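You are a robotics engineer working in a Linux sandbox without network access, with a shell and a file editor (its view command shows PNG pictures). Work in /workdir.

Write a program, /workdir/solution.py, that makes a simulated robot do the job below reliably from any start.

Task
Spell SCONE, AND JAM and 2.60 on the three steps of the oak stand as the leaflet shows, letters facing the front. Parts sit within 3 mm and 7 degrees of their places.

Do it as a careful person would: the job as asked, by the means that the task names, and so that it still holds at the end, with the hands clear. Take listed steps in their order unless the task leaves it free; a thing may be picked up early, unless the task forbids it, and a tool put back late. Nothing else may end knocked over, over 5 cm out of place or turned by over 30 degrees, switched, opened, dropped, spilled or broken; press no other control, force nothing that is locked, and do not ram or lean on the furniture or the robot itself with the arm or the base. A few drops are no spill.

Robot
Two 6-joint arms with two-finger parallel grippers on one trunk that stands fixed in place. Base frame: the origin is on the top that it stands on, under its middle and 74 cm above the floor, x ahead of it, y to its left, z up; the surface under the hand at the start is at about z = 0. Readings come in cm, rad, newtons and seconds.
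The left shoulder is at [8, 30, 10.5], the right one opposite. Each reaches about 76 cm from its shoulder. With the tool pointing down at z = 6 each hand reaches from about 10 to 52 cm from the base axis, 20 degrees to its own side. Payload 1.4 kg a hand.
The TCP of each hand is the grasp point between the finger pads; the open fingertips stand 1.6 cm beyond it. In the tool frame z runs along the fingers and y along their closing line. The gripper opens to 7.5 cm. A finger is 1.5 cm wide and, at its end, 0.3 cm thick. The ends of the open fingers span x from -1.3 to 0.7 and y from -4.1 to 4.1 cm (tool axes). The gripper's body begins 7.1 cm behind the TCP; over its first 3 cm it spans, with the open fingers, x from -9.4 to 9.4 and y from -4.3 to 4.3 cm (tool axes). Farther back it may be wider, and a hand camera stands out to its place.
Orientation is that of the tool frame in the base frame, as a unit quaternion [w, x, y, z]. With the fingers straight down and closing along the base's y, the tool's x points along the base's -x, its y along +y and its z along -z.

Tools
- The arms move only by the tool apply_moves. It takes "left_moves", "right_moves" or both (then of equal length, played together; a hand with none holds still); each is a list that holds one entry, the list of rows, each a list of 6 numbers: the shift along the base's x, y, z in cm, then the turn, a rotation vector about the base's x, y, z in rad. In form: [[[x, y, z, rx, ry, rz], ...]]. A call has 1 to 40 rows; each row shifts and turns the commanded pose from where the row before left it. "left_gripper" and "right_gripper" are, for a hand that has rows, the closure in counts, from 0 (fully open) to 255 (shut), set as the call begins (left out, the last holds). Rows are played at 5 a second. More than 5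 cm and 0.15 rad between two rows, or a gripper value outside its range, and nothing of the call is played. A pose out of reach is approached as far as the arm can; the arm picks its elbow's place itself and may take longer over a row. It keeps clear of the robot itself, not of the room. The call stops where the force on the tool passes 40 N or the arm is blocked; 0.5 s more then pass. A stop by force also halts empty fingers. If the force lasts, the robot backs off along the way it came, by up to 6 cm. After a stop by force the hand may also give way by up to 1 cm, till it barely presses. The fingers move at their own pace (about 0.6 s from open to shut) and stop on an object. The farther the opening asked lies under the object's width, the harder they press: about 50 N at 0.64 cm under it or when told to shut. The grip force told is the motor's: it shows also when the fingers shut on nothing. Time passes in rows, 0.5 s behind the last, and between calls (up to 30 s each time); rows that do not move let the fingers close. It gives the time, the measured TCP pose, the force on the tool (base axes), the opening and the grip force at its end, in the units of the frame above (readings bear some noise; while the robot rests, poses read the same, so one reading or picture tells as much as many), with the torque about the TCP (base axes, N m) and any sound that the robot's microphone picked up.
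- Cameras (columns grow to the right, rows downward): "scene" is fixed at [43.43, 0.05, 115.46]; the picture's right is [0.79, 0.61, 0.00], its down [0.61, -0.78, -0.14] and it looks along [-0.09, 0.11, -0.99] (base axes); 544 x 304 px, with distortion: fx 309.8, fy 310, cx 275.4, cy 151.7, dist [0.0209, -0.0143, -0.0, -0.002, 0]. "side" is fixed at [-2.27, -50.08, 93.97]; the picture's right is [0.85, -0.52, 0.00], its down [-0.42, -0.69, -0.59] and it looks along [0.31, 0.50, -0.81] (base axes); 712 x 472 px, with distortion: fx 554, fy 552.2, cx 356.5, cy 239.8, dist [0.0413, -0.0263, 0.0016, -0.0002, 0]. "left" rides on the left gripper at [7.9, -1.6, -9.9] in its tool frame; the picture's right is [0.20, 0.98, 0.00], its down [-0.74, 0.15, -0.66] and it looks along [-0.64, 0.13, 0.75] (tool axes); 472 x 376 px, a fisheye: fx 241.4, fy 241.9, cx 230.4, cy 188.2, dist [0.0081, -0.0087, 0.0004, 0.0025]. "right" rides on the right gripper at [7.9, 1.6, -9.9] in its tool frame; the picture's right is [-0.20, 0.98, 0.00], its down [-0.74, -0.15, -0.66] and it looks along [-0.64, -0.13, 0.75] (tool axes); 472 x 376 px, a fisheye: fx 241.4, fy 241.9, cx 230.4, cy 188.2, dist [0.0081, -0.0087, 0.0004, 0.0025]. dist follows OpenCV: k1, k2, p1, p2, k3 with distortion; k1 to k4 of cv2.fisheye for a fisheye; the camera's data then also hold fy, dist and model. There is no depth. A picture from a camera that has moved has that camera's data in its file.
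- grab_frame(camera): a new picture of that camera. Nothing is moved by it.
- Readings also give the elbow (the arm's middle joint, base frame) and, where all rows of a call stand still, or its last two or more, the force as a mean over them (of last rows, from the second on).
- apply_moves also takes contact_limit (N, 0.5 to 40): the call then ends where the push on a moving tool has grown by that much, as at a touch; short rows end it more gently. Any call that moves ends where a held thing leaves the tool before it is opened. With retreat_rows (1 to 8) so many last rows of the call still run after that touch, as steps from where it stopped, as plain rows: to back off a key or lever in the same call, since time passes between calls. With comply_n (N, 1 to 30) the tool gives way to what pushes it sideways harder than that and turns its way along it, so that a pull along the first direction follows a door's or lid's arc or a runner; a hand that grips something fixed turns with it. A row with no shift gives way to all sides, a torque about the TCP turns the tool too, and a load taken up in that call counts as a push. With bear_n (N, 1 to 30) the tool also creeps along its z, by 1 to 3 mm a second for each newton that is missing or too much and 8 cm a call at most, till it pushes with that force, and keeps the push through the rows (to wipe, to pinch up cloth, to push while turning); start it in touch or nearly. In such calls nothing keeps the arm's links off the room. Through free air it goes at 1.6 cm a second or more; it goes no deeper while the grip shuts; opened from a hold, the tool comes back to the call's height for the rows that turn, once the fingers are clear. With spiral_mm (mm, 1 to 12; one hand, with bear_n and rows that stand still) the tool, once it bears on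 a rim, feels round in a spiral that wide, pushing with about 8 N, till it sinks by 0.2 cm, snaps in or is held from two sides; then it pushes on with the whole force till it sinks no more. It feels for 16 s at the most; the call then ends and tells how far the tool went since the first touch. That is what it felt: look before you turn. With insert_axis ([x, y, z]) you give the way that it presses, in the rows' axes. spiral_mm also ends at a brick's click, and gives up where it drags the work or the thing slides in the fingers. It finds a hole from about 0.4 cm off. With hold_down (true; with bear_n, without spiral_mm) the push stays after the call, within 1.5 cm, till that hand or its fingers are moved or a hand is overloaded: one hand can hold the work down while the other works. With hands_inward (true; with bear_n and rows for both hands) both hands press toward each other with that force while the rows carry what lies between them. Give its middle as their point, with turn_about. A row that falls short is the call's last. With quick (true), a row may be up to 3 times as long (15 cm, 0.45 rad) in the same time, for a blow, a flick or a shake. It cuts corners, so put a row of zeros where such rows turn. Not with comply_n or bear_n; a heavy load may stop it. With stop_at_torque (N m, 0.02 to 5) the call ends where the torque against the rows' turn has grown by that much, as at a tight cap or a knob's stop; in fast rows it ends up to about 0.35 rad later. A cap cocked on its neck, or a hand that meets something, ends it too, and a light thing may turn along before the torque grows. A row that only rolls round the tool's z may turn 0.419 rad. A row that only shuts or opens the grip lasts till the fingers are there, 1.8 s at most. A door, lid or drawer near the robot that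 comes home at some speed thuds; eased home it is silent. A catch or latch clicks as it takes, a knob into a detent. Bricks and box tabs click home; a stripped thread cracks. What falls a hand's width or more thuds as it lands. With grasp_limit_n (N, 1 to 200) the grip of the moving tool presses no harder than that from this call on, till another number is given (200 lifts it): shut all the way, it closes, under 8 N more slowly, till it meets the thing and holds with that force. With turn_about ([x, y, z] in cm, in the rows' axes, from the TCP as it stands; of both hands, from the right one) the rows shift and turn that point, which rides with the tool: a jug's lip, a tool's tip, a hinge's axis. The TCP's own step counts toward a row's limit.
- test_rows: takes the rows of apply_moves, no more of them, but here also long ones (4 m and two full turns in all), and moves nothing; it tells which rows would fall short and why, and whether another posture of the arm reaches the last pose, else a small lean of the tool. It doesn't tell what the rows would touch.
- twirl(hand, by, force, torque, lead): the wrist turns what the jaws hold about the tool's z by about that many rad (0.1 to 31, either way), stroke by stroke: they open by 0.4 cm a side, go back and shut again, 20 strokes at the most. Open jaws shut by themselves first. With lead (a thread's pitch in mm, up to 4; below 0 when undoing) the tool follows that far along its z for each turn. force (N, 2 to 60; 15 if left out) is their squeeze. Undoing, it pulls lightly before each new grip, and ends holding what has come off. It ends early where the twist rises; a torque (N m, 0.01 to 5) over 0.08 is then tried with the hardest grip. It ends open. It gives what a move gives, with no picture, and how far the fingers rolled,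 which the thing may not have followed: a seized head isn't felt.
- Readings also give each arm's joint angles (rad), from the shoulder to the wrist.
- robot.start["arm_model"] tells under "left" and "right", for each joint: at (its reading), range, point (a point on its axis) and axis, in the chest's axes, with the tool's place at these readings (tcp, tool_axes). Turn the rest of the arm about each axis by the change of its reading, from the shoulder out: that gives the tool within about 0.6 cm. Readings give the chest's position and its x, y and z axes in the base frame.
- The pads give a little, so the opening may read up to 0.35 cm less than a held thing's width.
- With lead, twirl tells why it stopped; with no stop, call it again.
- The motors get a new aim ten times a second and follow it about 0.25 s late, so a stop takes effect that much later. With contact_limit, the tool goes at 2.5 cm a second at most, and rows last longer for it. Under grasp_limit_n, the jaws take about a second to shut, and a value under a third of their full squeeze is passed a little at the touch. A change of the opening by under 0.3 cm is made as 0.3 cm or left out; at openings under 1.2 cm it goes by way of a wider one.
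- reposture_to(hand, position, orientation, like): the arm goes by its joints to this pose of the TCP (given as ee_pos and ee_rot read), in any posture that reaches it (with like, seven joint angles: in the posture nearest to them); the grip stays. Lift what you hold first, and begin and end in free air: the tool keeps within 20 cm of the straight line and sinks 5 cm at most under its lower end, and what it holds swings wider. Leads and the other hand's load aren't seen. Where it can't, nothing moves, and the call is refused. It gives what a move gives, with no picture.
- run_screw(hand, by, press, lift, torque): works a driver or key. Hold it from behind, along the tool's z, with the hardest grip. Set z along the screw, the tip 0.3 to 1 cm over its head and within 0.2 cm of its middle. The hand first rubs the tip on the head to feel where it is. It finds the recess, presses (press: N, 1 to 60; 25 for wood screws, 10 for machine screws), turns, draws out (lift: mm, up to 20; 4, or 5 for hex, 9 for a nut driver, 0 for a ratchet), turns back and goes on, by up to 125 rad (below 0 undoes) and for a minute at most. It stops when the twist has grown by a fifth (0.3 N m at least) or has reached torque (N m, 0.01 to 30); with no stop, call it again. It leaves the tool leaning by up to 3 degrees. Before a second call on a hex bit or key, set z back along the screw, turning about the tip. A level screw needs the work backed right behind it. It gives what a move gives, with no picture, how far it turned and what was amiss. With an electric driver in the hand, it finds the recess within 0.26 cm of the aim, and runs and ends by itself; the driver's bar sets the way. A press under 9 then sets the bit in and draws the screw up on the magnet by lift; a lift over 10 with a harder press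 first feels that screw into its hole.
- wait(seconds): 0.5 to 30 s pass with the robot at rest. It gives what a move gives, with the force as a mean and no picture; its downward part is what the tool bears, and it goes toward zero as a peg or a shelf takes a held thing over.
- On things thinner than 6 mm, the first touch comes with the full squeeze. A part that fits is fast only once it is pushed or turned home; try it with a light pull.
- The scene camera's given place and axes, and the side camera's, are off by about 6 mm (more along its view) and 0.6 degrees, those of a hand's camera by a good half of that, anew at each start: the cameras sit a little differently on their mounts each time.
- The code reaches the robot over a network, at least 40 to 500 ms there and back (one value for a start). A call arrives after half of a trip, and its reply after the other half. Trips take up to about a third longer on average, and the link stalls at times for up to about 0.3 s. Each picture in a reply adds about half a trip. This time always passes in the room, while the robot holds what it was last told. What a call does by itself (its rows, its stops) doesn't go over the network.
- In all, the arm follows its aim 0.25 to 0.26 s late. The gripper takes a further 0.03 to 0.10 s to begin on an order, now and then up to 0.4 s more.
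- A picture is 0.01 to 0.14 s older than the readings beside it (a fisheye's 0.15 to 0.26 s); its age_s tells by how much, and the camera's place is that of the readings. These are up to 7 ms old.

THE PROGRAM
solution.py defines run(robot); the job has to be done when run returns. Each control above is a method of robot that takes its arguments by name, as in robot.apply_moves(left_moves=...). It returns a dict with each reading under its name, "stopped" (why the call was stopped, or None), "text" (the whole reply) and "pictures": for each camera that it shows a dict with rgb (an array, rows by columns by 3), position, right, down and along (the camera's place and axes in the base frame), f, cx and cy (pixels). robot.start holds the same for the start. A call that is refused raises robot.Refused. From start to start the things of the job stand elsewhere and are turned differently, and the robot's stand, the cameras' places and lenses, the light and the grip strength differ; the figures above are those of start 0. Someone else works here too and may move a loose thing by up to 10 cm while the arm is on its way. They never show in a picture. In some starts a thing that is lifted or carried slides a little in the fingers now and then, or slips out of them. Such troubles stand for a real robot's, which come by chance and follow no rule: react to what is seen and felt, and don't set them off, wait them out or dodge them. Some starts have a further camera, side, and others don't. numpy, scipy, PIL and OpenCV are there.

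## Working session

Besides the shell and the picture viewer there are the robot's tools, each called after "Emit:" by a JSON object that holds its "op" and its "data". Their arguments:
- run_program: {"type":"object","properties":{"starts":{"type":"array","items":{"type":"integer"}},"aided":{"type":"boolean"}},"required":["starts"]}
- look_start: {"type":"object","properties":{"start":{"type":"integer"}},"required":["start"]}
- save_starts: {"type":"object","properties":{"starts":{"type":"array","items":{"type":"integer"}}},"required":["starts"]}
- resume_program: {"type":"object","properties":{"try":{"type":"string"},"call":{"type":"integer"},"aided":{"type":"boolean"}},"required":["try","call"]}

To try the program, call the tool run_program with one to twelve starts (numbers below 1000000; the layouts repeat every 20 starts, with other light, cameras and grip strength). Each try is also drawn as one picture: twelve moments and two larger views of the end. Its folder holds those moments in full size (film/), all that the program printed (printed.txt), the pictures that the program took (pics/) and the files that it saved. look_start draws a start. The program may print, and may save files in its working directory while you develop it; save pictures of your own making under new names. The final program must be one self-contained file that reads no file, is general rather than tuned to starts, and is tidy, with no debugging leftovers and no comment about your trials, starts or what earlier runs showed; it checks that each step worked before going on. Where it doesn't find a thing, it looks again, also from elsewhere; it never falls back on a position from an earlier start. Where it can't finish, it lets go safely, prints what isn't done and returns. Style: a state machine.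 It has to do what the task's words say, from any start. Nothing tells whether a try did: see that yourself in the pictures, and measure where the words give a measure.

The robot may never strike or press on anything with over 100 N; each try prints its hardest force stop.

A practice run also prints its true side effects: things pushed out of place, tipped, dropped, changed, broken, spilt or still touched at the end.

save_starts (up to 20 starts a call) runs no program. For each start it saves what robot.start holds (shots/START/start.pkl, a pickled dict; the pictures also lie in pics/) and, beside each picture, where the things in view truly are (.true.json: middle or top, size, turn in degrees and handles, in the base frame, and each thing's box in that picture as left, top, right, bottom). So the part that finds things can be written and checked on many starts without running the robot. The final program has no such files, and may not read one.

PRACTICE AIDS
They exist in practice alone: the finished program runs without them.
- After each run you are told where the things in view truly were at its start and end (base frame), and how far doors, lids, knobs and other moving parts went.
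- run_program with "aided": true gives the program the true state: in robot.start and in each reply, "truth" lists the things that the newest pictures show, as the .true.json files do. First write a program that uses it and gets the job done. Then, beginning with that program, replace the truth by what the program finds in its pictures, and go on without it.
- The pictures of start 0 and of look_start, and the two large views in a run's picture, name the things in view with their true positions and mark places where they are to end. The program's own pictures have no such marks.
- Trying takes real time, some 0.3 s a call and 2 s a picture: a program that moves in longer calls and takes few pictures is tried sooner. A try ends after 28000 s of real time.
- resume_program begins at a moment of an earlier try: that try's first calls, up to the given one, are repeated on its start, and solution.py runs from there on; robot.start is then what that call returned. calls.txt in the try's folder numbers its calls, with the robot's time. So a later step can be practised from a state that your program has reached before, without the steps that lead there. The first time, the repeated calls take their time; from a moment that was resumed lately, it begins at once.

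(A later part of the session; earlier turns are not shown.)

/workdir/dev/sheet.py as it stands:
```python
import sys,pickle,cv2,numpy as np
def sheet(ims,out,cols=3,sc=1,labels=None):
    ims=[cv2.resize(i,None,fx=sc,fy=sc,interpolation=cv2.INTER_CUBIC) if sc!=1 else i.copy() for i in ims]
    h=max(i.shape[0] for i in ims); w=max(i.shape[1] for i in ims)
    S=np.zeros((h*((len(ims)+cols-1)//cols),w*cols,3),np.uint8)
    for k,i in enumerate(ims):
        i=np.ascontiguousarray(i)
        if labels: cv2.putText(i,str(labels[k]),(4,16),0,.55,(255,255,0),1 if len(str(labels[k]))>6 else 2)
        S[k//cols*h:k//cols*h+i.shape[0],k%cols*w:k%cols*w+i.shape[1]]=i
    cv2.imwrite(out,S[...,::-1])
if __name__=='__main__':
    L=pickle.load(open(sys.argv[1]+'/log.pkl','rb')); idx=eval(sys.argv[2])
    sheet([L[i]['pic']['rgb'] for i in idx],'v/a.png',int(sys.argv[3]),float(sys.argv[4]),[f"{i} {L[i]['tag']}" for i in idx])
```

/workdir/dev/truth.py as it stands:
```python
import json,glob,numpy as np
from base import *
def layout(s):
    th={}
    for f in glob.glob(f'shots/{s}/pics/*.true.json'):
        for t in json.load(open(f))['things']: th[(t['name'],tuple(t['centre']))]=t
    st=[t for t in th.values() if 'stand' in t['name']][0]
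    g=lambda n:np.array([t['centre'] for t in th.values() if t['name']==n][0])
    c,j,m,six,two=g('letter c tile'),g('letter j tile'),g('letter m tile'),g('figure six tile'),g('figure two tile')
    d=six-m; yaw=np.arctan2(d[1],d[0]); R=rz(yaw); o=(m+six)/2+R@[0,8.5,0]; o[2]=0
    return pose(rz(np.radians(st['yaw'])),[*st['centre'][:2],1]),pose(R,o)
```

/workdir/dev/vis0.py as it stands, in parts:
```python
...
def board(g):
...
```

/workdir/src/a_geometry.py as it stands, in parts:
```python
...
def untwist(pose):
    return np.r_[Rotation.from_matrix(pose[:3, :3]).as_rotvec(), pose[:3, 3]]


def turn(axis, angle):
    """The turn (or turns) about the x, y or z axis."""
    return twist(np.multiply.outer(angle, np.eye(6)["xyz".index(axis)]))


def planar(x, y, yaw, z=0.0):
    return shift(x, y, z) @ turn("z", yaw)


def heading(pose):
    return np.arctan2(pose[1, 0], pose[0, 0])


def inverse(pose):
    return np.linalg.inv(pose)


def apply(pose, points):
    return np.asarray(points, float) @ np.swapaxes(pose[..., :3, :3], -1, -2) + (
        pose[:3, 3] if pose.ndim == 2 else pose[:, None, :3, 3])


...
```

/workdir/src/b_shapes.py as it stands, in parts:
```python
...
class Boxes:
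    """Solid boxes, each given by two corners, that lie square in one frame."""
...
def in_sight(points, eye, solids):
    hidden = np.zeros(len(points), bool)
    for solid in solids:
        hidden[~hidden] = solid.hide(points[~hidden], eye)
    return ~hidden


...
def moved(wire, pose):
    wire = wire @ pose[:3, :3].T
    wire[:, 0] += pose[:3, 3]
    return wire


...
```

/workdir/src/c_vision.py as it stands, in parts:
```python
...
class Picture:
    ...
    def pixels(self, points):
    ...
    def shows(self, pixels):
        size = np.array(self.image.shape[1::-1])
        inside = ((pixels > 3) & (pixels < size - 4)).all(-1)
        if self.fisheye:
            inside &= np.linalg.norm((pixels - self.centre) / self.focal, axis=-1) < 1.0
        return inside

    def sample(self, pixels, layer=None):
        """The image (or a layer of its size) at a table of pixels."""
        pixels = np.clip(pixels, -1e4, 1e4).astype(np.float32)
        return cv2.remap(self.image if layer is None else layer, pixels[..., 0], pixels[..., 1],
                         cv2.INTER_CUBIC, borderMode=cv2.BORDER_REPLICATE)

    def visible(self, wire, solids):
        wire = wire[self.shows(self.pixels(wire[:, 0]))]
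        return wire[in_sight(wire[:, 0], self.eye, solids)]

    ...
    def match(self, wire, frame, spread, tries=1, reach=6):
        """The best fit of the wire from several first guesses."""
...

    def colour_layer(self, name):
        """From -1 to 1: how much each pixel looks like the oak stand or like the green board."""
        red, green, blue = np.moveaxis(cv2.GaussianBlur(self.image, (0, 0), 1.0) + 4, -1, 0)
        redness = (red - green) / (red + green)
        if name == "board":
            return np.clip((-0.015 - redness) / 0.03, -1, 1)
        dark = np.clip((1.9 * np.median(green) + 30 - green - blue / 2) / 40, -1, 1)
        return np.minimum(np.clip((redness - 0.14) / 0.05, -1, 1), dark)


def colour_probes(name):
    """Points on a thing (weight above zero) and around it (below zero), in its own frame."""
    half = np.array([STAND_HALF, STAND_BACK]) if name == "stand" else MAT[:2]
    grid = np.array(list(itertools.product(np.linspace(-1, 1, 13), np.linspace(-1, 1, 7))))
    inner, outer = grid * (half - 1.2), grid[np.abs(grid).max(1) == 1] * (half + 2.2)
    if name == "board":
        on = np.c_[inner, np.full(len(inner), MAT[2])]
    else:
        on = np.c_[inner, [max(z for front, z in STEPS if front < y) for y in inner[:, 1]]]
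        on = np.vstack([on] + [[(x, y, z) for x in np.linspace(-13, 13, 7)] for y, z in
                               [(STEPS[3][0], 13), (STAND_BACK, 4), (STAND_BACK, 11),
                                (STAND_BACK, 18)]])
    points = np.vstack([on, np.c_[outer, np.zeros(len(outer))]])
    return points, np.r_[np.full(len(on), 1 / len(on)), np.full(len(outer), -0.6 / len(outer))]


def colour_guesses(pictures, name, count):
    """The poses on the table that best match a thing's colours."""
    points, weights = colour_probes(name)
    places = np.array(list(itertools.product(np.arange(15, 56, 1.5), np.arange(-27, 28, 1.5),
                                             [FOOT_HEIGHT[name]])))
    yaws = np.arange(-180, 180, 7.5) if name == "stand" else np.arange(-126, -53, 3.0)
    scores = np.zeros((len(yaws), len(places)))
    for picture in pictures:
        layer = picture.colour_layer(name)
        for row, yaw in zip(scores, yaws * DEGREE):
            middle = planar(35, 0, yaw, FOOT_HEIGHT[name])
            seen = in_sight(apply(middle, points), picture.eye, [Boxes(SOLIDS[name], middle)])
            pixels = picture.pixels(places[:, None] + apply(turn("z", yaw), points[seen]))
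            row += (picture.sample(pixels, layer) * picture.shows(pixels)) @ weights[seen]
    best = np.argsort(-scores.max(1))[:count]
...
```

View /workdir/v/a.png

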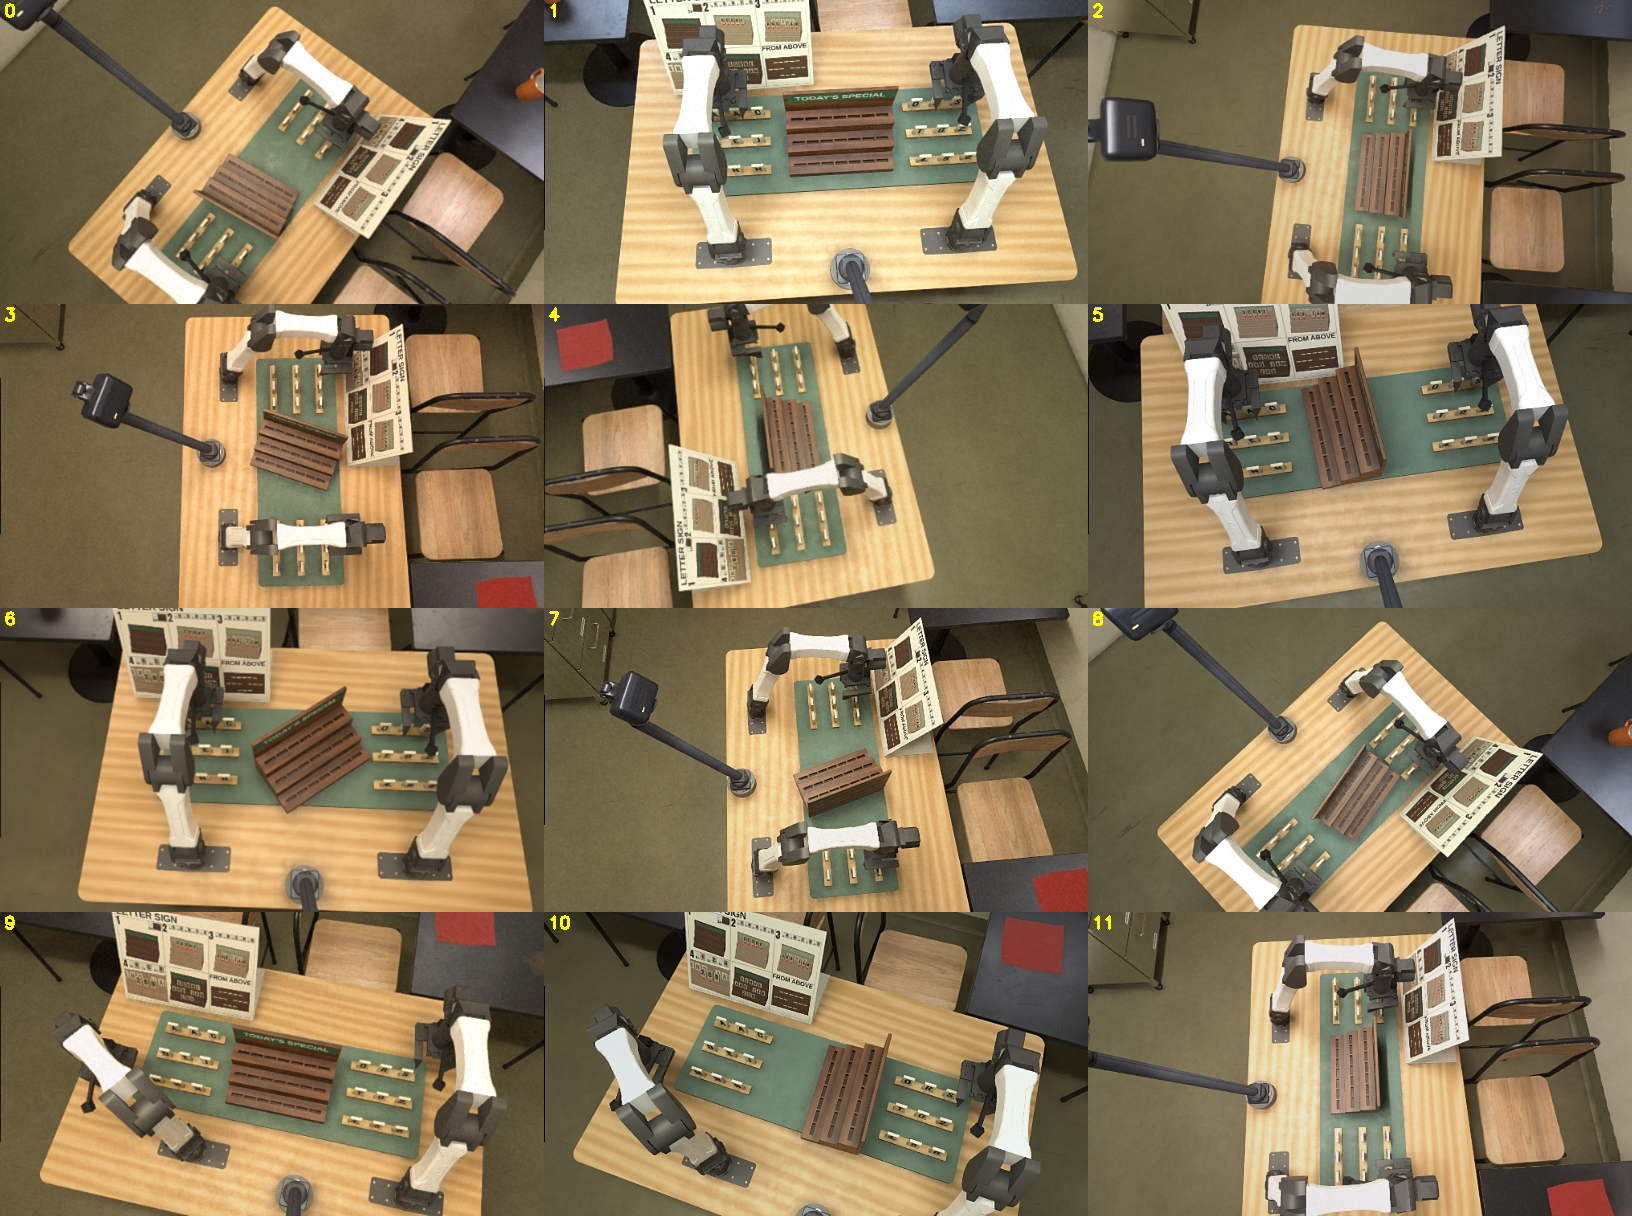

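```bash
cd /workdir; export OMP_NUM_THREADS=1 OPENBLAS_NUM_THREADS=1; cat > dev/t_col2.py <<'E'
import sys,time,pickle; sys.path.insert(0,'dev')
from truth import layout
exec(''.join(open(f'src/{f}.py').read() for f in ['a_geometry','b_shapes','c_vision']))
np.set_printoptions(precision=2,suppress=True,linewidth=200)
for s in range(0,60,3):
    st=pickle.load(open(f'shots/{s}/start.pkl','rb')); S,B=layout(s%20)
    for c in ['scene','side']:
        p=Picture(st['pictures'][c])
        tb=np.array(list(itertools.product(np.arange(0,14,2.),np.r_[-20:-7:2,8:21:2],[0])))
        px=p.pixels(tb); px=px[p.shows(px)]; t=np.median(p.sample(px[None])[0],0)
        def col(P):
            v=p.sample(p.pixels(P)[None])[0]/t; return np.array([np.percentile(v[:,0]/v[:,1],[25,50,75]),np.percentile(v[:,1],[25,50,75]),np.percentile(v[:,2]/v[:,1],[25,50,75])]).ravel()
        on=np.array([(x,y+d,z) for x in range(-13,14,2) for y,z in STEPS[:3] for d in (1,)]); on=apply(S,on); on=on[in_sight(on,p.eye,[Boxes(STAND_BOXES,S)])]
        m=np.array([(x,y,1) for x in np.r_[-40:-18:2,18:41:2] for y in (-13,-5,4,13)])
        print(s,c,len(px),t.round(),'stand',col(on) if len(on) else None,'mat',col(apply(B,m))[[0,1,4,7]])
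    print('    ',st['left_ee_pos'],st['right_ee_pos'])
E
python3 dev/t_col2.py
```

```text
0 scene 98 [238. 189. 124.] stand [1.   1.01 1.02 0.65 0.68 0.72 1.18 1.2  1.21] mat [0.72 0.73 0.55 1.21]
0 side 98 [226. 182. 121.] stand [1.18 1.19 1.21 0.43 0.49 0.5  0.99 1.01 1.03] mat [0.72 0.73 0.55 1.16]
     [39.82, 29.76, 12.5] [39.94, -29.77, 13.05]
3 scene 98 [249. 194. 130.] stand [1.04 1.06 1.11 0.43 0.46 0.48 1.08 1.12 1.15] mat [0.73 0.74 0.6  1.16]
3 side 98 [253. 208. 131.] stand [0.78 0.79 0.8  0.79 0.79 1.   1.3  1.31 1.41] mat [0.73 0.73 0.66 1.3 ]
     [39.87, 29.76, 12.52] [39.81, -29.82, 13.08]
6 scene 98 [234. 185. 122.] stand [1.07 1.12 1.23 0.27 0.34 0.42 0.99 1.11 1.15] mat [0.71 0.72 0.55 1.19]
6 side 98 [230. 186. 114.] stand [0.81 0.86 1.16 0.48 0.93 1.24 1.08 1.41 1.48] mat [0.68 0.76 0.64 1.29]
     [40.0, 29.79, 11.01] [39.71, -29.79, 13.09]
9 scene 94 [234. 187. 126.] stand [1.03 1.29 1.33 0.25 0.3  0.31 0.82 0.88 0.93] mat [0.72 0.74 0.67 1.13]
9 side 98 [211. 174. 109.] stand [1.23 1.27 1.29 0.31 0.34 0.35 0.88 0.92 0.96] mat [0.82 0.9  0.63 1.15]
     [16.22, 53.77, 12.57] [39.77, -29.8, 12.6]
12 scene 98 [188. 163. 108.] stand [1.23 1.29 1.33 0.39 0.42 0.47 0.91 0.95 1.01] mat [0.76 0.85 0.61 1.15]
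12 side 98 [231. 197. 130.] stand [0.91 1.15 1.27 0.49 0.57 1.04 0.93 0.98 1.35] mat [0.74 0.86 0.63 1.13]
     [39.97, 29.74, 11.68] [39.75, -29.85, 13.0]
15 scene 98 [239. 188. 123.] stand [0.76 1.   1.04 0.53 0.56 0.62 1.18 1.19 1.2 ] mat [0.74 0.8  0.59 1.17]
15 side 98 [210. 164. 102.] stand [0.91 1.25 1.32 0.28 0.34 0.75 0.91 0.96 1.28] mat [0.69 0.86 0.57 1.2 ]
     [39.77, 29.77, 12.19] [39.94, -29.76, 13.1]
18 scene 98 [245. 213. 153.] stand [1.09 1.1  1.12 0.58 0.6  0.63 1.07 1.08 1.09] mat [0.77 0.78 0.6  1.11]
18 side 98 [227. 192. 125.] stand [1.21 1.25 1.27 0.43 0.46 0.51 0.98 1.   1.06] mat [0.73 0.87 0.59 1.16]
     [39.78, 29.8, 13.17] [39.81, -29.81, 13.12]
21 scene 75 [244. 208. 146.] stand [1.08 1.11 1.15 0.48 0.5  0.53 1.04 1.07 1.11] mat [0.72 0.72 0.55 1.16]
21 side 98 [240. 186. 110.] stand [0.9  1.   1.21 0.46 0.52 0.8  1.03 1.16 1.37] mat [0.69 0.79 0.69 1.3 ]
     [39.81, 29.76, 13.14] [39.71, -29.78, 13.1]
24 scene 65 [255. 249. 175.] stand [1.27 1.3  1.34 0.48 0.5  0.54 1.05 1.08 1.11] mat [0.85 0.86 0.58 1.14]
24 side 98 [242. 198. 128.] stand [0.91 1.29 1.38 0.24 0.27 0.43 0.81 0.87 1.3 ] mat [0.72 0.93 0.66 1.11]
     [39.89, 29.75, 12.26] [39.83, -29.8, 13.09]
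27 scene 98 [255. 236. 170.] stand [1.34 1.36 1.37 0.44 0.47 0.52 0.89 0.91 0.93] mat [0.83 0.91 0.62 1.06]
27 side 98 [234. 218. 153.] stand [0.93 1.29 1.3  0.56 0.59 1.09 0.89 0.92 1.35] mat [0.8  0.88 0.66 1.1 ]
     [39.68, 29.8, 13.15] [39.78, -29.81, 13.08]
30 scene 80 [213. 185. 143.] stand [1.12 1.15 1.17 0.42 0.49 0.56 1.04 1.07 1.08] mat [0.74 0.75 0.67 1.15]
30 side 98 [68. 48. 39.] stand [0.92 0.92 0.93 2.12 2.13 2.18 0.96 0.97 0.97] mat [0.58 0.62 2.97 1.09]
     [19.11, 52.63, 13.18] [39.73, -29.79, 13.09]
33 scene 98 [246. 206. 146.] stand [1.15 1.19 1.23 0.49 0.51 0.54 0.99 1.01 1.05] mat [0.75 0.76 0.59 1.13]
33 side 98 [253. 220. 143.] stand [1.01 1.27 1.34 0.5  0.57 0.85 0.96 1.01 1.29] mat [0.8  0.89 0.63 1.19]
     [39.85, 29.79, 13.37] [39.92, -29.83, 13.08]
36 scene 98 [255. 253. 189.] stand [1.19 1.21 1.21 0.66 0.68 0.72 1.09 1.1  1.11] mat [0.89 0.89 0.64 1.1 ]
36 side 98 [244. 212. 145.] stand [0.99 1.3  1.37 0.34 0.42 0.72 0.88 0.95 1.18] mat [0.76 0.82 0.62 1.15]
     [39.68, 29.76, 13.18] [39.84, -29.76, 13.07]
39 scene 98 [255. 225. 163.] stand [1.16 1.19 1.24 0.37 0.4  0.43 0.99 1.04 1.07] mat [0.77 0.77 0.58 1.13]
39 side 98 [227. 195. 127.] stand [0.98 1.03 1.28 0.46 0.62 0.81 0.99 1.12 1.26] mat [0.76 0.88 0.67 1.21]
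     [39.69, 29.75, 13.2] [39.73, -29.79, 13.08]
42 scene 67 [254. 224. 166.] stand [1.18 1.22 1.24 0.43 0.49 0.51 0.99 1.03 1.05] mat [0.78 0.79 0.54 1.11]
42 side 98 [253. 236. 161.] stand [1.42 1.54 1.63 0.22 0.24 0.27 0.71 0.75 0.86] mat [0.88 1.09 0.55 1.02]
     [40.02, 29.77, 11.67] [39.85, -29.78, 13.06]
45 scene 98 [240. 221. 166.] stand [1.04 1.14 1.19 0.52 0.53 0.57 1.04 1.07 1.08] mat [0.79 0.8  0.59 1.11]
45 side 98 [254. 218. 147.] stand [1.   1.27 1.3  0.45 0.51 0.75 1.01 1.07 1.25] mat [0.78 0.88 0.62 1.15]
     [39.95, 29.77, 11.97] [39.72, -29.82, 13.1]
48 scene 98 [246. 210. 151.] stand [0.87 1.05 1.08 0.49 0.53 0.56 1.11 1.12 1.14] mat [0.75 0.79 0.58 1.14]
48 side 98 [238. 201. 131.] stand [0.91 1.02 1.14 0.49 0.61 0.75 1.04 1.1  1.25] mat [0.72 0.93 0.6  1.1 ]
     [39.85, 29.77, 13.18] [39.83, -29.86, 13.08]
51 scene 98 [228. 212. 164.] stand [1.15 1.18 1.2  0.48 0.52 0.54 1.03 1.04 1.06] mat [0.83 0.84 0.61 1.08]
51 side 98 [232. 203. 139.] stand [0.99 1.26 1.28 0.46 0.48 0.72 0.98 1.   1.2 ] mat [0.76 0.9  0.66 1.14]
     [39.88, 29.78, 13.17] [39.81, -29.82, 13.08]
54 scene 98 [254. 244. 177.] stand [1.28 1.35 1.41 0.36 0.43 0.49 0.94 0.98 1.02] mat [0.91 0.94 0.58 1.07]
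54 side 98 [240. 204. 132.] stand [0.85 0.95 0.98 0.7  0.73 1.18 1.2  1.27 1.47] mat [0.74 0.77 0.67 1.24]
     [39.94, 29.78, 11.93] [39.72, -29.82, 13.12]
57 scene 98 [236. 198. 145.] stand [1.05 1.07 1.1  0.49 0.54 0.61 1.11 1.13 1.14] mat [0.7  0.71 0.6  1.18]
57 side 98 [203. 171. 125.] stand [0.96 1.21 1.27 0.35 0.38 0.78 0.89 0.94 1.14] mat [0.71 0.84 0.73 1.15]
     [39.9, 29.77, 13.14] [39.85, -29.79, 13.07]
```

```bash
cd /workdir; export OMP_NUM_THREADS=1 OPENBLAS_NUM_THREADS=1; python3 - <<'E'
s=open('src/c_vision.py').read()
i=s.index('    def colour_layer')
s=s[:i]+'''    def colour_layer(self, name):
        """From -1 to 1: how much each pixel looks like the oak stand or like the green board."""
        red, green, blue = np.moveaxis(cv2.GaussianBlur(self.image, (0, 0), 0.8) + 4, -1, 0)
        table = self.pixels(list(itertools.product(range(0, 14, 2), range(-20, 21, 2), [0])))
        bright = green / np.percentile(self.sample(table[None], green), 60)
        dark = np.clip((0.8 - bright) / 0.08, -1, 1)
        redness = (red - green) / (red + green)
        if name == "stand":
            return np.minimum(np.clip((redness - 0.035) / 0.03, -1, 1), dark)
        wooden = np.minimum(-dark, np.clip((0.87 - blue / green) / 0.05, -1, 1))
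        return np.clip(-redness / 0.025, 0, 1) * (dark > 0) - np.maximum(wooden, 0)


def colour_probes(name):
    """Points that have a thing's colour and points that don't, in its own frame."""
    half = np.array([STAND_HALF, STAND_BACK]) if name == "stand" else MAT[:2]
    grid = np.array(list(itertools.product(np.linspace(-1, 1, 13), np.linspace(-1, 1, 7))))
    inner, outer = grid * (half - 1.2), grid[np.abs(grid).max(1) == 1] * (half + 2.0)
    off = np.c_[outer, np.zeros(len(outer))]
    if name == "stand":
        on = np.c_[inner, [max(z for front, z in STEPS if front < y) for y in inner[:, 1]]]
        on = np.vstack([on] + [[(x, y, z) for x in np.linspace(-13, 13, 7)] for y, z in
                               [(STEPS[3][0], 13), (STAND_BACK, 4), (STAND_BACK, 11),
                                (STAND_BACK, 18)]])
    else:
        on = [(s * x, y, MAT[2]) for s in (-1, 1) for x in (17.5, 22, 27, 32, 37, 40.7)
              for y in (-13, -8.5, -4.2, 0, 4.2, 8.5, 13) if abs(x - 29) > 9 or y % 8.5]
        off = np.vstack([off, [(x + d, y, MAT[2] + SLOT_DEPTH) for x, y in RACKS
                               for d in (-8.7, -3.1, 3.1, 8.7)]])
    return np.vstack([on, off]), np.r_[np.full(len(on), 1 / len(on)),
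                                       np.full(len(off), -0.7 / len(off))]


def colour_guesses(picture, name, count):
    """The poses on the table that best match a thing's colours."""
    points, weights = colour_probes(name)
    places = np.array(list(itertools.product(np.arange(15, 56, 1.2), np.arange(-27, 28, 1.2),
                                             [FOOT_HEIGHT[name]])))
    yaws = np.arange(-180, 180, 7.5) if name == "stand" else np.arange(-126, -53, 2.5)
    layer, guesses = picture.colour_layer(name), []
    for yaw in yaws * DEGREE:
        middle = planar(35, 0, yaw, FOOT_HEIGHT[name])
        seen = in_sight(apply(middle, points), picture.eye, [Boxes(SOLIDS[name], middle)])
        pixels = picture.pixels(places[:, None] + apply(turn("z", yaw), points[seen]))
        scores = (picture.sample(pixels, layer) * picture.shows(pixels)) @ weights[seen]
        x, y, z = places[scores.argmax()]
        guesses.append((scores.max(), planar(x, y, yaw, z)))
    return [pose for _, pose in sorted(guesses, key=lambda guess: -guess[0])[:count]]


def locate(picture, name, others=()):
    """The pose of the stand or the board in a picture from afar, and the share of edges found."""
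    spread = (0.006, 0.006, 0.05, 1.2, 1.2, 0.3)

    def refine(pose, tries):
        wire = picture.visible(moved(WIRES[name], pose), [Boxes(SOLIDS[name], pose), *others])
        fit = picture.match(wire, pose, spread, tries, reach=4)
        pose = fit.motion @ pose
        return planar(*pose[:2, 3], heading(pose), FOOT_HEIGHT[name]), fit.support / (fit.count + 60)

    guesses = colour_guesses(picture, name, 10 if name == "stand" else 3)
    if name == "stand":
        guesses += [pose @ turn("z", np.pi) for pose in guesses[:3]]
    found = sorted((refine(pose, 4) for pose in guesses), key=lambda result: -result[1])
    return max((refine(pose, 8) for pose, _ in found[:3]), key=lambda result: result[1])
'''
open('src/c_vision.py','w').write(s)
E
cat > dev/t_coarse.py <<'E'
import sys,time,pickle; sys.path.insert(0,'dev')
from truth import layout
exec(''.join(open(f'src/{f}.py').read() for f in ['a_geometry','b_shapes','c_vision']))
for s in eval(sys.argv[1]):
    st=pickle.load(open(f'shots/{s}/start.pkl','rb')); S,B=layout(s%20); o=f'{s:2d}'; t=time.time()
    for cam in sys.argv[2].split(','):
        pic=Picture(st['pictures'][cam]); oth=[]
        for name,T in (('stand',S),('board',B)):
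            P,sh=locate(pic,name,oth); e=untwist(inverse(T)@P); oth=[Boxes(STAND_BOXES,P)]
            d=np.hypot(e[3],e[4]); o+=f' | {name[0]} {d:.1f} {np.degrees(e[2]):5.1f} {sh:.2f}'+('!!' if d>2.5 or abs(e[2])>.06 else '  ')
    print(o,f'{time.time()-t:.0f}s',flush=True)
E
(python3 dev/t_coarse.py "range(0,30)" scene,side > v/c1.txt &  python3 dev/t_coarse.py "range(30,60)" scene,side > v/c2.txt; wait); cat v/c1.txt v/c2.txt
```

```text
 0 | s 1.2  -0.1 0.62   | b 1.3  -0.1 0.60   | s 0.7   0.1 0.69   | b 0.7   0.2 0.60   6s
 1 | s 0.6  -0.2 0.78   | b 0.4  -0.2 0.57   | s 8.5  14.1 0.31!! | b 2.2  -0.5 0.63   6s
 2 | s 0.6   0.7 0.66   | b 0.6   0.4 0.64   | s 11.3   0.9 0.49!! | b 0.5   0.2 0.68   6s
 3 | s 1.2   0.3 0.78   | b 1.1   0.3 0.63   | s 2.1 133.2 0.13!! | b 0.4  -0.3 0.68   6s
 4 | s 1.7  -0.6 0.56   | b 1.7  -0.1 0.70   | s 0.6  -0.4 0.80   | b 4.0   0.0 0.53!! 6s
 5 | s 1.4   0.1 0.77   | b 1.3  -0.4 0.57   | s 8.9 -37.0 0.22!! | b 0.3   0.2 0.65   6s
 6 | s 1.4  -1.0 0.76   | b 1.5  -0.6 0.50   | s 30.9 171.3 0.18!! | b 0.1  -0.1 0.66   6s
 7 | s 1.1   0.6 0.74   | b 1.1   0.4 0.58   | s 31.1 159.0 0.21!! | b 0.4   0.1 0.54   6s
 8 | s 1.5   0.1 0.63   | b 1.5  -0.1 0.63   | s 12.5   0.8 0.43!! | b 24.7  34.5 0.23!! 6s
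 9 | s 1.5   0.2 0.79   | b 1.4   0.2 0.64   | s 1.3  -0.3 0.78   | b 1.4  -0.1 0.52   6s
10 | s 0.9   0.3 0.76   | b 0.9   0.5 0.73   | s 7.8  25.9 0.14!! | b 0.3   0.0 0.65   6s
11 | s 0.7   0.2 0.66   | b 0.7   0.4 0.64   | s 10.8  46.4 0.17!! | b 0.6   0.0 0.51   6s
12 | s 0.9   0.6 0.55   | b 1.1  -0.1 0.73   | s 32.2 -123.3 0.26!! | b 0.5   0.1 0.64   6s
13 | s 0.8  -0.4 0.63   | b 0.9  -0.4 0.59   | s 3.9   0.2 0.63!! | b 0.4   0.2 0.61   6s
14 | s 0.5   0.1 0.80   | b 0.5  -0.1 0.51   | s 1.0   0.2 0.54   | b 1.8   0.5 0.62   6s
15 | s 1.7   0.5 0.56   | b 1.7   0.4 0.55   | s 14.5  -2.2 0.44!! | b 1.1   0.3 0.61   6s
16 | s 1.1  -0.3 0.83   | b 1.3   0.0 0.62   | s 4.4   1.0 0.29!! | b 1.1  -0.3 0.64   6s
17 | s 0.5  -0.4 0.66   | b 0.4  -0.5 0.58   | s 6.3 -21.2 0.22!! | b 0.6   0.1 0.57   6s
18 | s 1.3  -1.0 0.69   | b 1.0  -0.6 0.59   | s 9.8  -0.3 0.33!! | b 0.6   0.3 0.69   6s
19 | s 0.8  -0.4 0.78   | b 0.8  -0.0 0.57   | s 11.7  -1.2 0.45!! | b 0.5   0.1 0.58   6s
20 | s 0.1   0.9 0.63   | b 0.1   0.9 0.61   | s 0.7   0.1 0.73   | b 0.6   0.1 0.69   6s
21 | s 0.7   0.4 0.81   | b 0.8   0.3 0.56   | s 2.4 -145.1 0.20!! | b 0.5  -0.0 0.72   6s
22 | s 0.9   0.1 0.81   | b 1.0  -0.1 0.58   | s 10.5 -113.0 0.20!! | b 0.7   0.1 0.63   6s
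23 | s 1.2  -0.1 0.80   | b 1.2  -0.4 0.68   | s 34.4 138.8 0.24!! | b 0.9   0.0 0.60   6s
24 | s 0.3  -0.4 0.80   | b 0.4  -0.0 0.57   | s 11.6  32.6 0.21!! | b 0.8  -0.0 0.65   6s
25 | s 2.0  -0.6 0.49   | b 1.7   0.1 0.66   | s 30.1 114.2 0.22!! | b 24.7  27.1 0.12!! 6s
26 | s 1.7  -0.0 0.60   | b 1.9   0.2 0.62   | s 0.2  -0.0 0.55   | b 0.2   0.1 0.69   6s
27 | s 1.3   0.7 0.78   | b 1.3   0.4 0.74   | s 8.9  24.9 0.24!! | b 0.5  -0.3 0.65   6s
28 | s 0.9   0.5 0.56   | b 0.9   0.1 0.59   | s 0.2   0.2 0.73   | b 0.1   0.0 0.67   6s
29 | s 0.2   0.0 0.78   | b 0.3   0.0 0.65   | s 0.4  -0.1 0.75   | b 0.7  -0.1 0.61   6s
30 | s 1.1   0.4 0.71   | b 1.1   0.4 0.64   | s 7.0  18.0 0.17!! | b 0.3   0.2 0.63   6s
31 | s 1.5  -0.3 0.68   | b 1.4  -0.3 0.65   | s 0.3  -0.0 0.80   | b 3.6   0.1 0.54!! 6s
32 | s 10.2  -1.1 0.30!! | b 1.0  -0.2 0.63   | s 14.7   0.4 0.47!! | b 1.4   0.8 0.67   6s
33 | s 0.5  -0.7 0.78   | b 0.1  -0.7 0.54   | s 0.6   0.1 0.51   | b 0.4   0.1 0.72   6s
34 | s 0.5  -0.5 0.59   | b 0.5  -0.6 0.59   | s 0.6   0.3 0.63   | b 0.6   0.3 0.60   6s
35 | s 1.3   0.6 0.65   | b 1.2   0.5 0.63   | s 11.8  -0.0 0.53!! | b 1.0  -0.2 0.64   7s
36 | s 0.7  -0.4 0.57   | b 0.8  -0.0 0.57   | s 0.2  -0.1 0.59   | b 0.5   0.2 0.73   6s
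37 | s 2.2   0.1 0.75   | b 2.2   0.1 0.62   | s 1.3  -0.1 0.36   | b 0.5  -0.2 0.72   6s
38 | s 0.9   0.3 0.59   | b 1.0   0.4 0.57   | s 0.3  -0.2 0.56   | b 0.6  -0.0 0.69   6s
39 | s 1.1  -0.4 0.79   | b 1.2   0.1 0.58   | s 0.5  -0.5 0.47   | b 0.2  -0.0 0.73   6s
40 | s 0.8   0.2 0.74   | b 0.7   0.1 0.57   | s 0.8  -0.3 0.67   | b 0.7  -0.3 0.69   6s
41 | s 1.8  -0.2 0.79   | b 2.5  -0.2 0.54!! | s 8.6 -138.4 0.19!! | b 1.4  -0.1 0.62   6s
42 | s 0.8   0.9 0.80   | b 1.0   0.5 0.57   | s 12.1   0.0 0.50!! | b 1.1  -0.0 0.64   6s
43 | s 1.0   0.3 0.74   | b 1.1   0.0 0.62   | s 2.7 135.0 0.12!! | b 0.5   0.2 0.59   6s
44 | s 1.3  -0.7 0.79   | b 1.3  -0.3 0.59   | s 0.8  -0.2 0.52   | b 1.1   0.1 0.65   6s
45 | s 0.6   0.7 0.65   | b 0.5   0.4 0.55   | s 15.6  94.5 0.19!! | b 0.4   0.1 0.52   6s
46 | s 1.0  -0.8 0.71   | b 0.8  -0.5 0.56   | s 0.6   0.1 0.70   | b 0.5   0.3 0.62   6s
47 | s 0.8   0.7 0.77   | b 0.7   0.3 0.72   | s 30.8 161.9 0.22!! | b 0.3   0.0 0.63   6s
48 | s 1.9   0.6 0.61   | b 1.9   0.2 0.60   | s 11.3  34.2 0.18!! | b 0.3   0.1 0.59   6s
49 | s 0.2   0.4 0.60   | b 0.0   0.5 0.75   | s 0.6   0.3 0.81   | b 0.6   0.3 0.63   6s
50 | s 1.8  -0.0 0.79   | b 1.9  -0.0 0.71   | s 29.3 118.5 0.19!! | b 42.8 -30.7 0.09!! 6s
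51 | s 1.8   0.2 0.61   | b 1.9   0.3 0.61   | s 1.1   0.4 0.59   | b 1.7   0.4 0.62   6s
52 | s 1.8   0.8 0.61   | b 1.7   0.3 0.57   | s 11.7  26.8 0.20!! | b 0.6   0.0 0.57   6s
53 | s 0.6   0.3 0.63   | b 0.7   0.3 0.61   | s 3.2   0.0 0.62!! | b 6.3  -4.7 0.32!! 6s
54 | s 1.6   0.5 0.80   | b 1.8   0.4 0.58   | s 32.2 -159.1 0.30!! | b 0.2   0.2 0.69   6s
55 | s 1.4   0.6 0.63   | b 1.3   0.5 0.59   | s 15.4   0.6 0.26!! | b 0.3   0.2 0.67   6s
56 | s 1.3  -0.4 0.66   | b 1.2   0.1 0.62   | s 4.2  -0.3 0.37!! | b 0.9   0.2 0.68   6s
57 | s 0.3   0.0 0.69   | b 0.3  -0.1 0.60   | s 3.9 -34.4 0.26!! | b 1.8  -0.8 0.59   6s
58 | s 0.5  -0.7 0.72   | b 0.4  -0.4 0.58   | s 0.7  -0.6 0.78   | b 3.8  -0.2 0.51!! 6s
59 | s 0.2  -0.1 0.79   | b 0.3   0.3 0.62   | s 4.5  -0.3 0.28!! | b 1.2   0.4 0.64   6s
```

```bash
cd /workdir; cat dev/feas.py; cat dev/e3.py; cat dev/g5.py | head -70
```

```text
import sys; sys.path.insert(0,'dev')
from base import *
from truth import layout
def handpts(h,gap):
    P=[]; zs=[1.6,0,-1,-3,-5,-6.3]; xb=[-.6,-2.2,-3.2,-5.2,-9.4,-9.4]; th=[.25,.5,.75,1.5,2.3,2.3]
    for z in np.arange(1.6,-6.4,-.4):
        b=np.interp(-z,-np.array(zs),xb); t=np.interp(-z,-np.array(zs),th)
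        for x in np.linspace(b,.7,2+int((.7-b)/2)):
            for s in(-1,1): P.append([x,s*(gap/2+t),z])
    for x in np.linspace(-9.4,.8,6):
        for y in np.linspace(-4.3,4.3,9):
            P.append([x,y,-7.1]); P.append([x,y*.85,-6.4]); P.append([x,y,-8.5])
    for z in np.arange(-9,-22,-2.5):
        for a in np.arange(0,6.28,.78): P.append([-4.4+3.2*np.cos(a),3.2*np.sin(a),z])
    for x,z in[(7.3,-10.9),(8.7,-9.5),(10.1,-10.9),(8.7,-12.3),(5,-11.2),(2,-11.5)]:
        for y in(-1.1,0,1.1): P.append([x,y-SIDE[h]*1.8,z])
    return np.array(P)
def dist(P,B):
    lo=np.array([b[0] for b in B]);hi=np.array([b[1] for b in B])
    d=np.maximum(lo-P[:,None],P[:,None]-hi); return (np.linalg.norm(np.maximum(d,0),axis=2)+np.minimum(d.max(2),0)).min()
SB=[([-14.5,y,0],[14.5,8.3,z]) for y,z in[(-8.3,2.6),(-3.1,6.4),(2.1,10.2),(7.3,19.6)]]
def grip(sg,tau,over=1.2):
    R=rz(np.pi*(sg>0))@ry(-tau)@DOWN   # tile frame: origin foot centre; camera on sg*X
    tip=np.array([0,0,5.6-over]); return pose(R,tip-R@[0,0,1.6])
RACK=dict(S=(35.2,8.5),C=(-22.8,8.5),O=(22.8,8.5),N=(-22.8,-8.5),E=(-29,0),A=(-29,8.5),n=(-29,-8.5),D=(-35.2,0),J=(-22.8,0),a=(-35.2,8.5),M=(-35.2,-8.5)); RACK.update({'2':(35.2,0),'6':(35.2,-8.5),'0':(29,0)})
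JOB=[(c,2,k-2) for k,c in enumerate('SCONE')]+[(c,1,k-3) for k,c in enumerate('AnD JaM') if c!=' ']+[(c,0,k-1) for k,c in enumerate('260')]
up=lambda z:pose(np.eye(3),[0,0,z])
if __name__=='__main__':
  for s in [1,0,3,5,6,7,8,9,10,12,15,17]:
    S,BD=layout(s); print(s,np.round(S[:2,3]),round(np.degrees(np.arctan2(S[1,0],S[0,0]))))
    for c,row,k in JOB:
        h='left' if RACK[c][0]<0 else 'right'; hp=handpts(h,1.3)
        A=BD@pose(np.eye(3),[*RACK[c],1]); Z=S@pose(np.eye(3),[k*3.8,-5.7+5.2*row,2.6+3.8*row-1.2]); o=''
        for sg in(-1,1):
            ok=[]
            for tau in range(-30,61,5):
                g=grip(sg,np.radians(tau))
                m1=min(margin(ik(h,A@up(z)@g)) for z in(0,2)); m2=min(margin(ik(h,Z@up(z)@g)) for z in(0,1.7))
                if min(m1,m2)<.05: continue
                c1=dist(xf(inv(S)@A@g,hp),SB); c2=dist(xf(inv(S)@Z@up(.5)@g,hp),SB)
                if c1>.5: ok.append((tau,c2))
            good=[t for t,c in ok if c>-.35]
            o+=(f' {"-+"[sg>0]}{good[0]}..{good[-1]}' if good else (f' {"-+"[sg>0]}({ok[0][0]}:{ok[0][1]:.1f})' if ok else ''))
        print(f'  {c}{h[0]}:{o or " NONE"};',end='')
    print()
np.set_printoptions(precision=2,suppress=True,linewidth=200)
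so,SB=stand(G); SM=samples(so)
def locate(b,h,S,E,tag=''):
    p=b.snap(h,tag); Tr=tcp(b.r,h); mount=inv(Tr)@campose(p)
    v=View(p,handmask(p,inv(mount),b.r[h+'_finger_gap']))
    T,sc,n,_=multi(v,inv(Tr@E@mount)@S,SM,SB,8,rs=.02,ts=.3)
    Tt=S@inv(T)@inv(mount); E=inv(Tr)@Tt; LOG[-1]['true']=Tt
    print('   fit',round(sc),n,'true',Tt[:3,3],'read',Tr[:3,3],'d',Tt[:3,3]-Tr[:3,3],np.degrees(Rot.from_matrix(Tt[:3,:3]@Tr[:3,:3].T).as_rotvec()))
    return E
def body(b):
    S=pose(rz(-np.pi/2),[34,0,1]); h='left'; Z=[0.]*6
    b.go(h,P(30,24,22,-20,25),left_gripper=224); b.go(h,P(32,12,24,-90,25)); E=locate(b,h,S,np.eye(4))
    b.go(h,P(37.2,6,20,-90,20)@inv(E)); E=locate(b,h,S,E)
    b.go(h,P(37.2,6,15.5,-90,20)@inv(E)); E=locate(b,h,S,E)
    for k in range(3): b.rows(h,[Z]*3)
    for ax in (1,2):
        for sg in (1,-1):
            for k in range(6):
                r=list(Z); r[ax]=.07*sg; b.rows(h,[r,Z])
            E=locate(b,h,S,E)
    for z in (15.5,17,14.5):
        b.go(h,P(37.4,6,z,-90,20)@inv(E)); E=locate(b,h,S,E)
        for k in range(12):
            b.rows(h,[[.2,0,0,0,0,0],Z,Z]); print('    stand',[t['centre'] for t in b.r['truth'] if 'stand' in t['name']])
            if k%2: locate(b,h,S,E)
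            if abs(b.r['left_force'][0])>6: break
        b.rows(h,[[-1.5,0,0,0,0,0]])
import sys,time; sys.path.insert(0,'dev')
from vis0 import *
from truth import layout
from sheet import sheet
np.set_printoptions(precision=2,suppress=True,linewidth=200)
D=[]
for s in range(60):
    st=pickle.load(open(f'shots/{s}/start.pkl','rb'))
    if 0:
        a,b=layout(s),layout(s%20); print(s,'side' in st['pictures'],round(np.abs(a[0]-b[0]).max(),1),round(np.abs(a[1]-b[1]).max(),1),np.round(st['pictures']['scene']['position']),st['pictures']['left']['f'],st['pictures']['left']['rgb'].shape[0],end=' | ')
    for h in SIDE: p=st['pictures'][h]; D.append((s,h,p,inv(campose(p))@tcp(st,h),st[h+'_finger_gap']))
ZO=np.array([1.45,.5,-.4,-1.1,-2,-3.5,-4.9]); ZB=np.array([1.45,.5,-.5,-1.5,-2.5,-3.5])
g=np.r_[.2,.38,.6,.8,1.1,1.75,2.3, -.6,-1.5,-2.5,-3.5,-4.5,-5.5, 1.6]
def model(g,gap,counts=None):
    o=[]
    for s in(-1,1):
        A=[[.6,s*(gap/2+t),z] for t,z in zip(g[:7],ZO)]; Bk=[[x,s*gap/2,z] for x,z in zip(g[7:13],ZB)]
        o+=[seg(a,b,[0,-s,0],.25,.02) for a,b in zip(A,A[1:])]+[seg(a,b,[1,0,0],.35,.02) for a,b in zip(Bk,Bk[1:])]
        o.append(seg([.6,s*(gap/2-.03),g[13]],[.6,s*(gap/2+.12),g[13]],[0,0,-1],.04,0))
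    return samples(o,counts),[k[3] for k in o]
X=np.zeros((len(D),3)); V=[View(d[2]) for d in D]
g=np.array([0.3,0.47,0.63,0.75,1.12,1.75,2.33,-0.55,-1.43,-2.17,-2.87,-3.59,-4.33,1.54]); M,cn=model(g,7.5); rng=np.random.default_rng(0)
for m,(s,h,p,T0,gap) in enumerate(D):
    best=(-1,0)
    for k in range(8):
        x=rng.normal(size=3)*.25*(k>0)
        for R in (6,4,3,2):
            T=T0@pose(np.eye(3),x); uv,t,n,sg,ok=V[m].lay(T,*M[:3]); off,w=V[m].edges(uv,t,n,sg,R)
            J=np.stack([((project(p,xf(T,M[0]+1e-3*d))-uv)*n).sum(1)/1e-3 for d in np.eye(3)],1); W=w/(1+(off/(.4*R))**2)
            x=x+np.linalg.solve(J.T@(J*W[:,None])+30*np.eye(3),J.T@(W*off)-30*x*.2)
        sc=(w*np.exp(-.5*(off/.8)**2)).mean()
        if sc>best[0]: best=(sc,x)
    X[m]=best[1]
for R in [3,3,2,2,2,1.5]:
    M,cn=model(g,7.5); dP=[(model(g+1e-3*e,7.5,cn)[0][0]-M[0])/1e-3 for e in np.eye(len(g))]
    H=np.eye(len(g)+X.size)*.1; bb=np.zeros(len(H)); tot=[]
    for m,(s,h,p,T0,gap) in enumerate(D):
        v=V[m]; T=T0@pose(np.eye(3),X[m]); uv,t,n,sg,ok=v.lay(T,*M[:3]); off,w=v.edges(uv,t,n,sg,R)
        J=np.stack([((project(p,xf(T,M[0]+1e-3*d))-uv)*n).sum(1)/1e-3 for d in dP+list(np.eye(3))],1)
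        W=w/(1+(off/(.4*R))**2); ix=np.r_[:len(g),len(g)+3*m:len(g)+3*m+3]
        H[np.ix_(ix,ix)]+=J.T@(J*W[:,None]); bb[ix]+=J.T@(W*off); tot.append((w*np.exp(-.5*(off/.6)**2)).mean())
    for k in range(3):
        e=np.zeros(len(H)); e[len(g)+k::3]=1; H+=1e3*np.outer(e,e); bb-=1e3*e*X[:,k].sum()
    x=np.linalg.solve(H,bb); g=g+x[:len(g)]; X+=x[len(g):].reshape(-1,3)
print('\n',g,np.percentile(tot,[0,10,50,90]),X.std(0),np.abs(X).max(0),X[::2].mean(0),X[1::2].mean(0))
```

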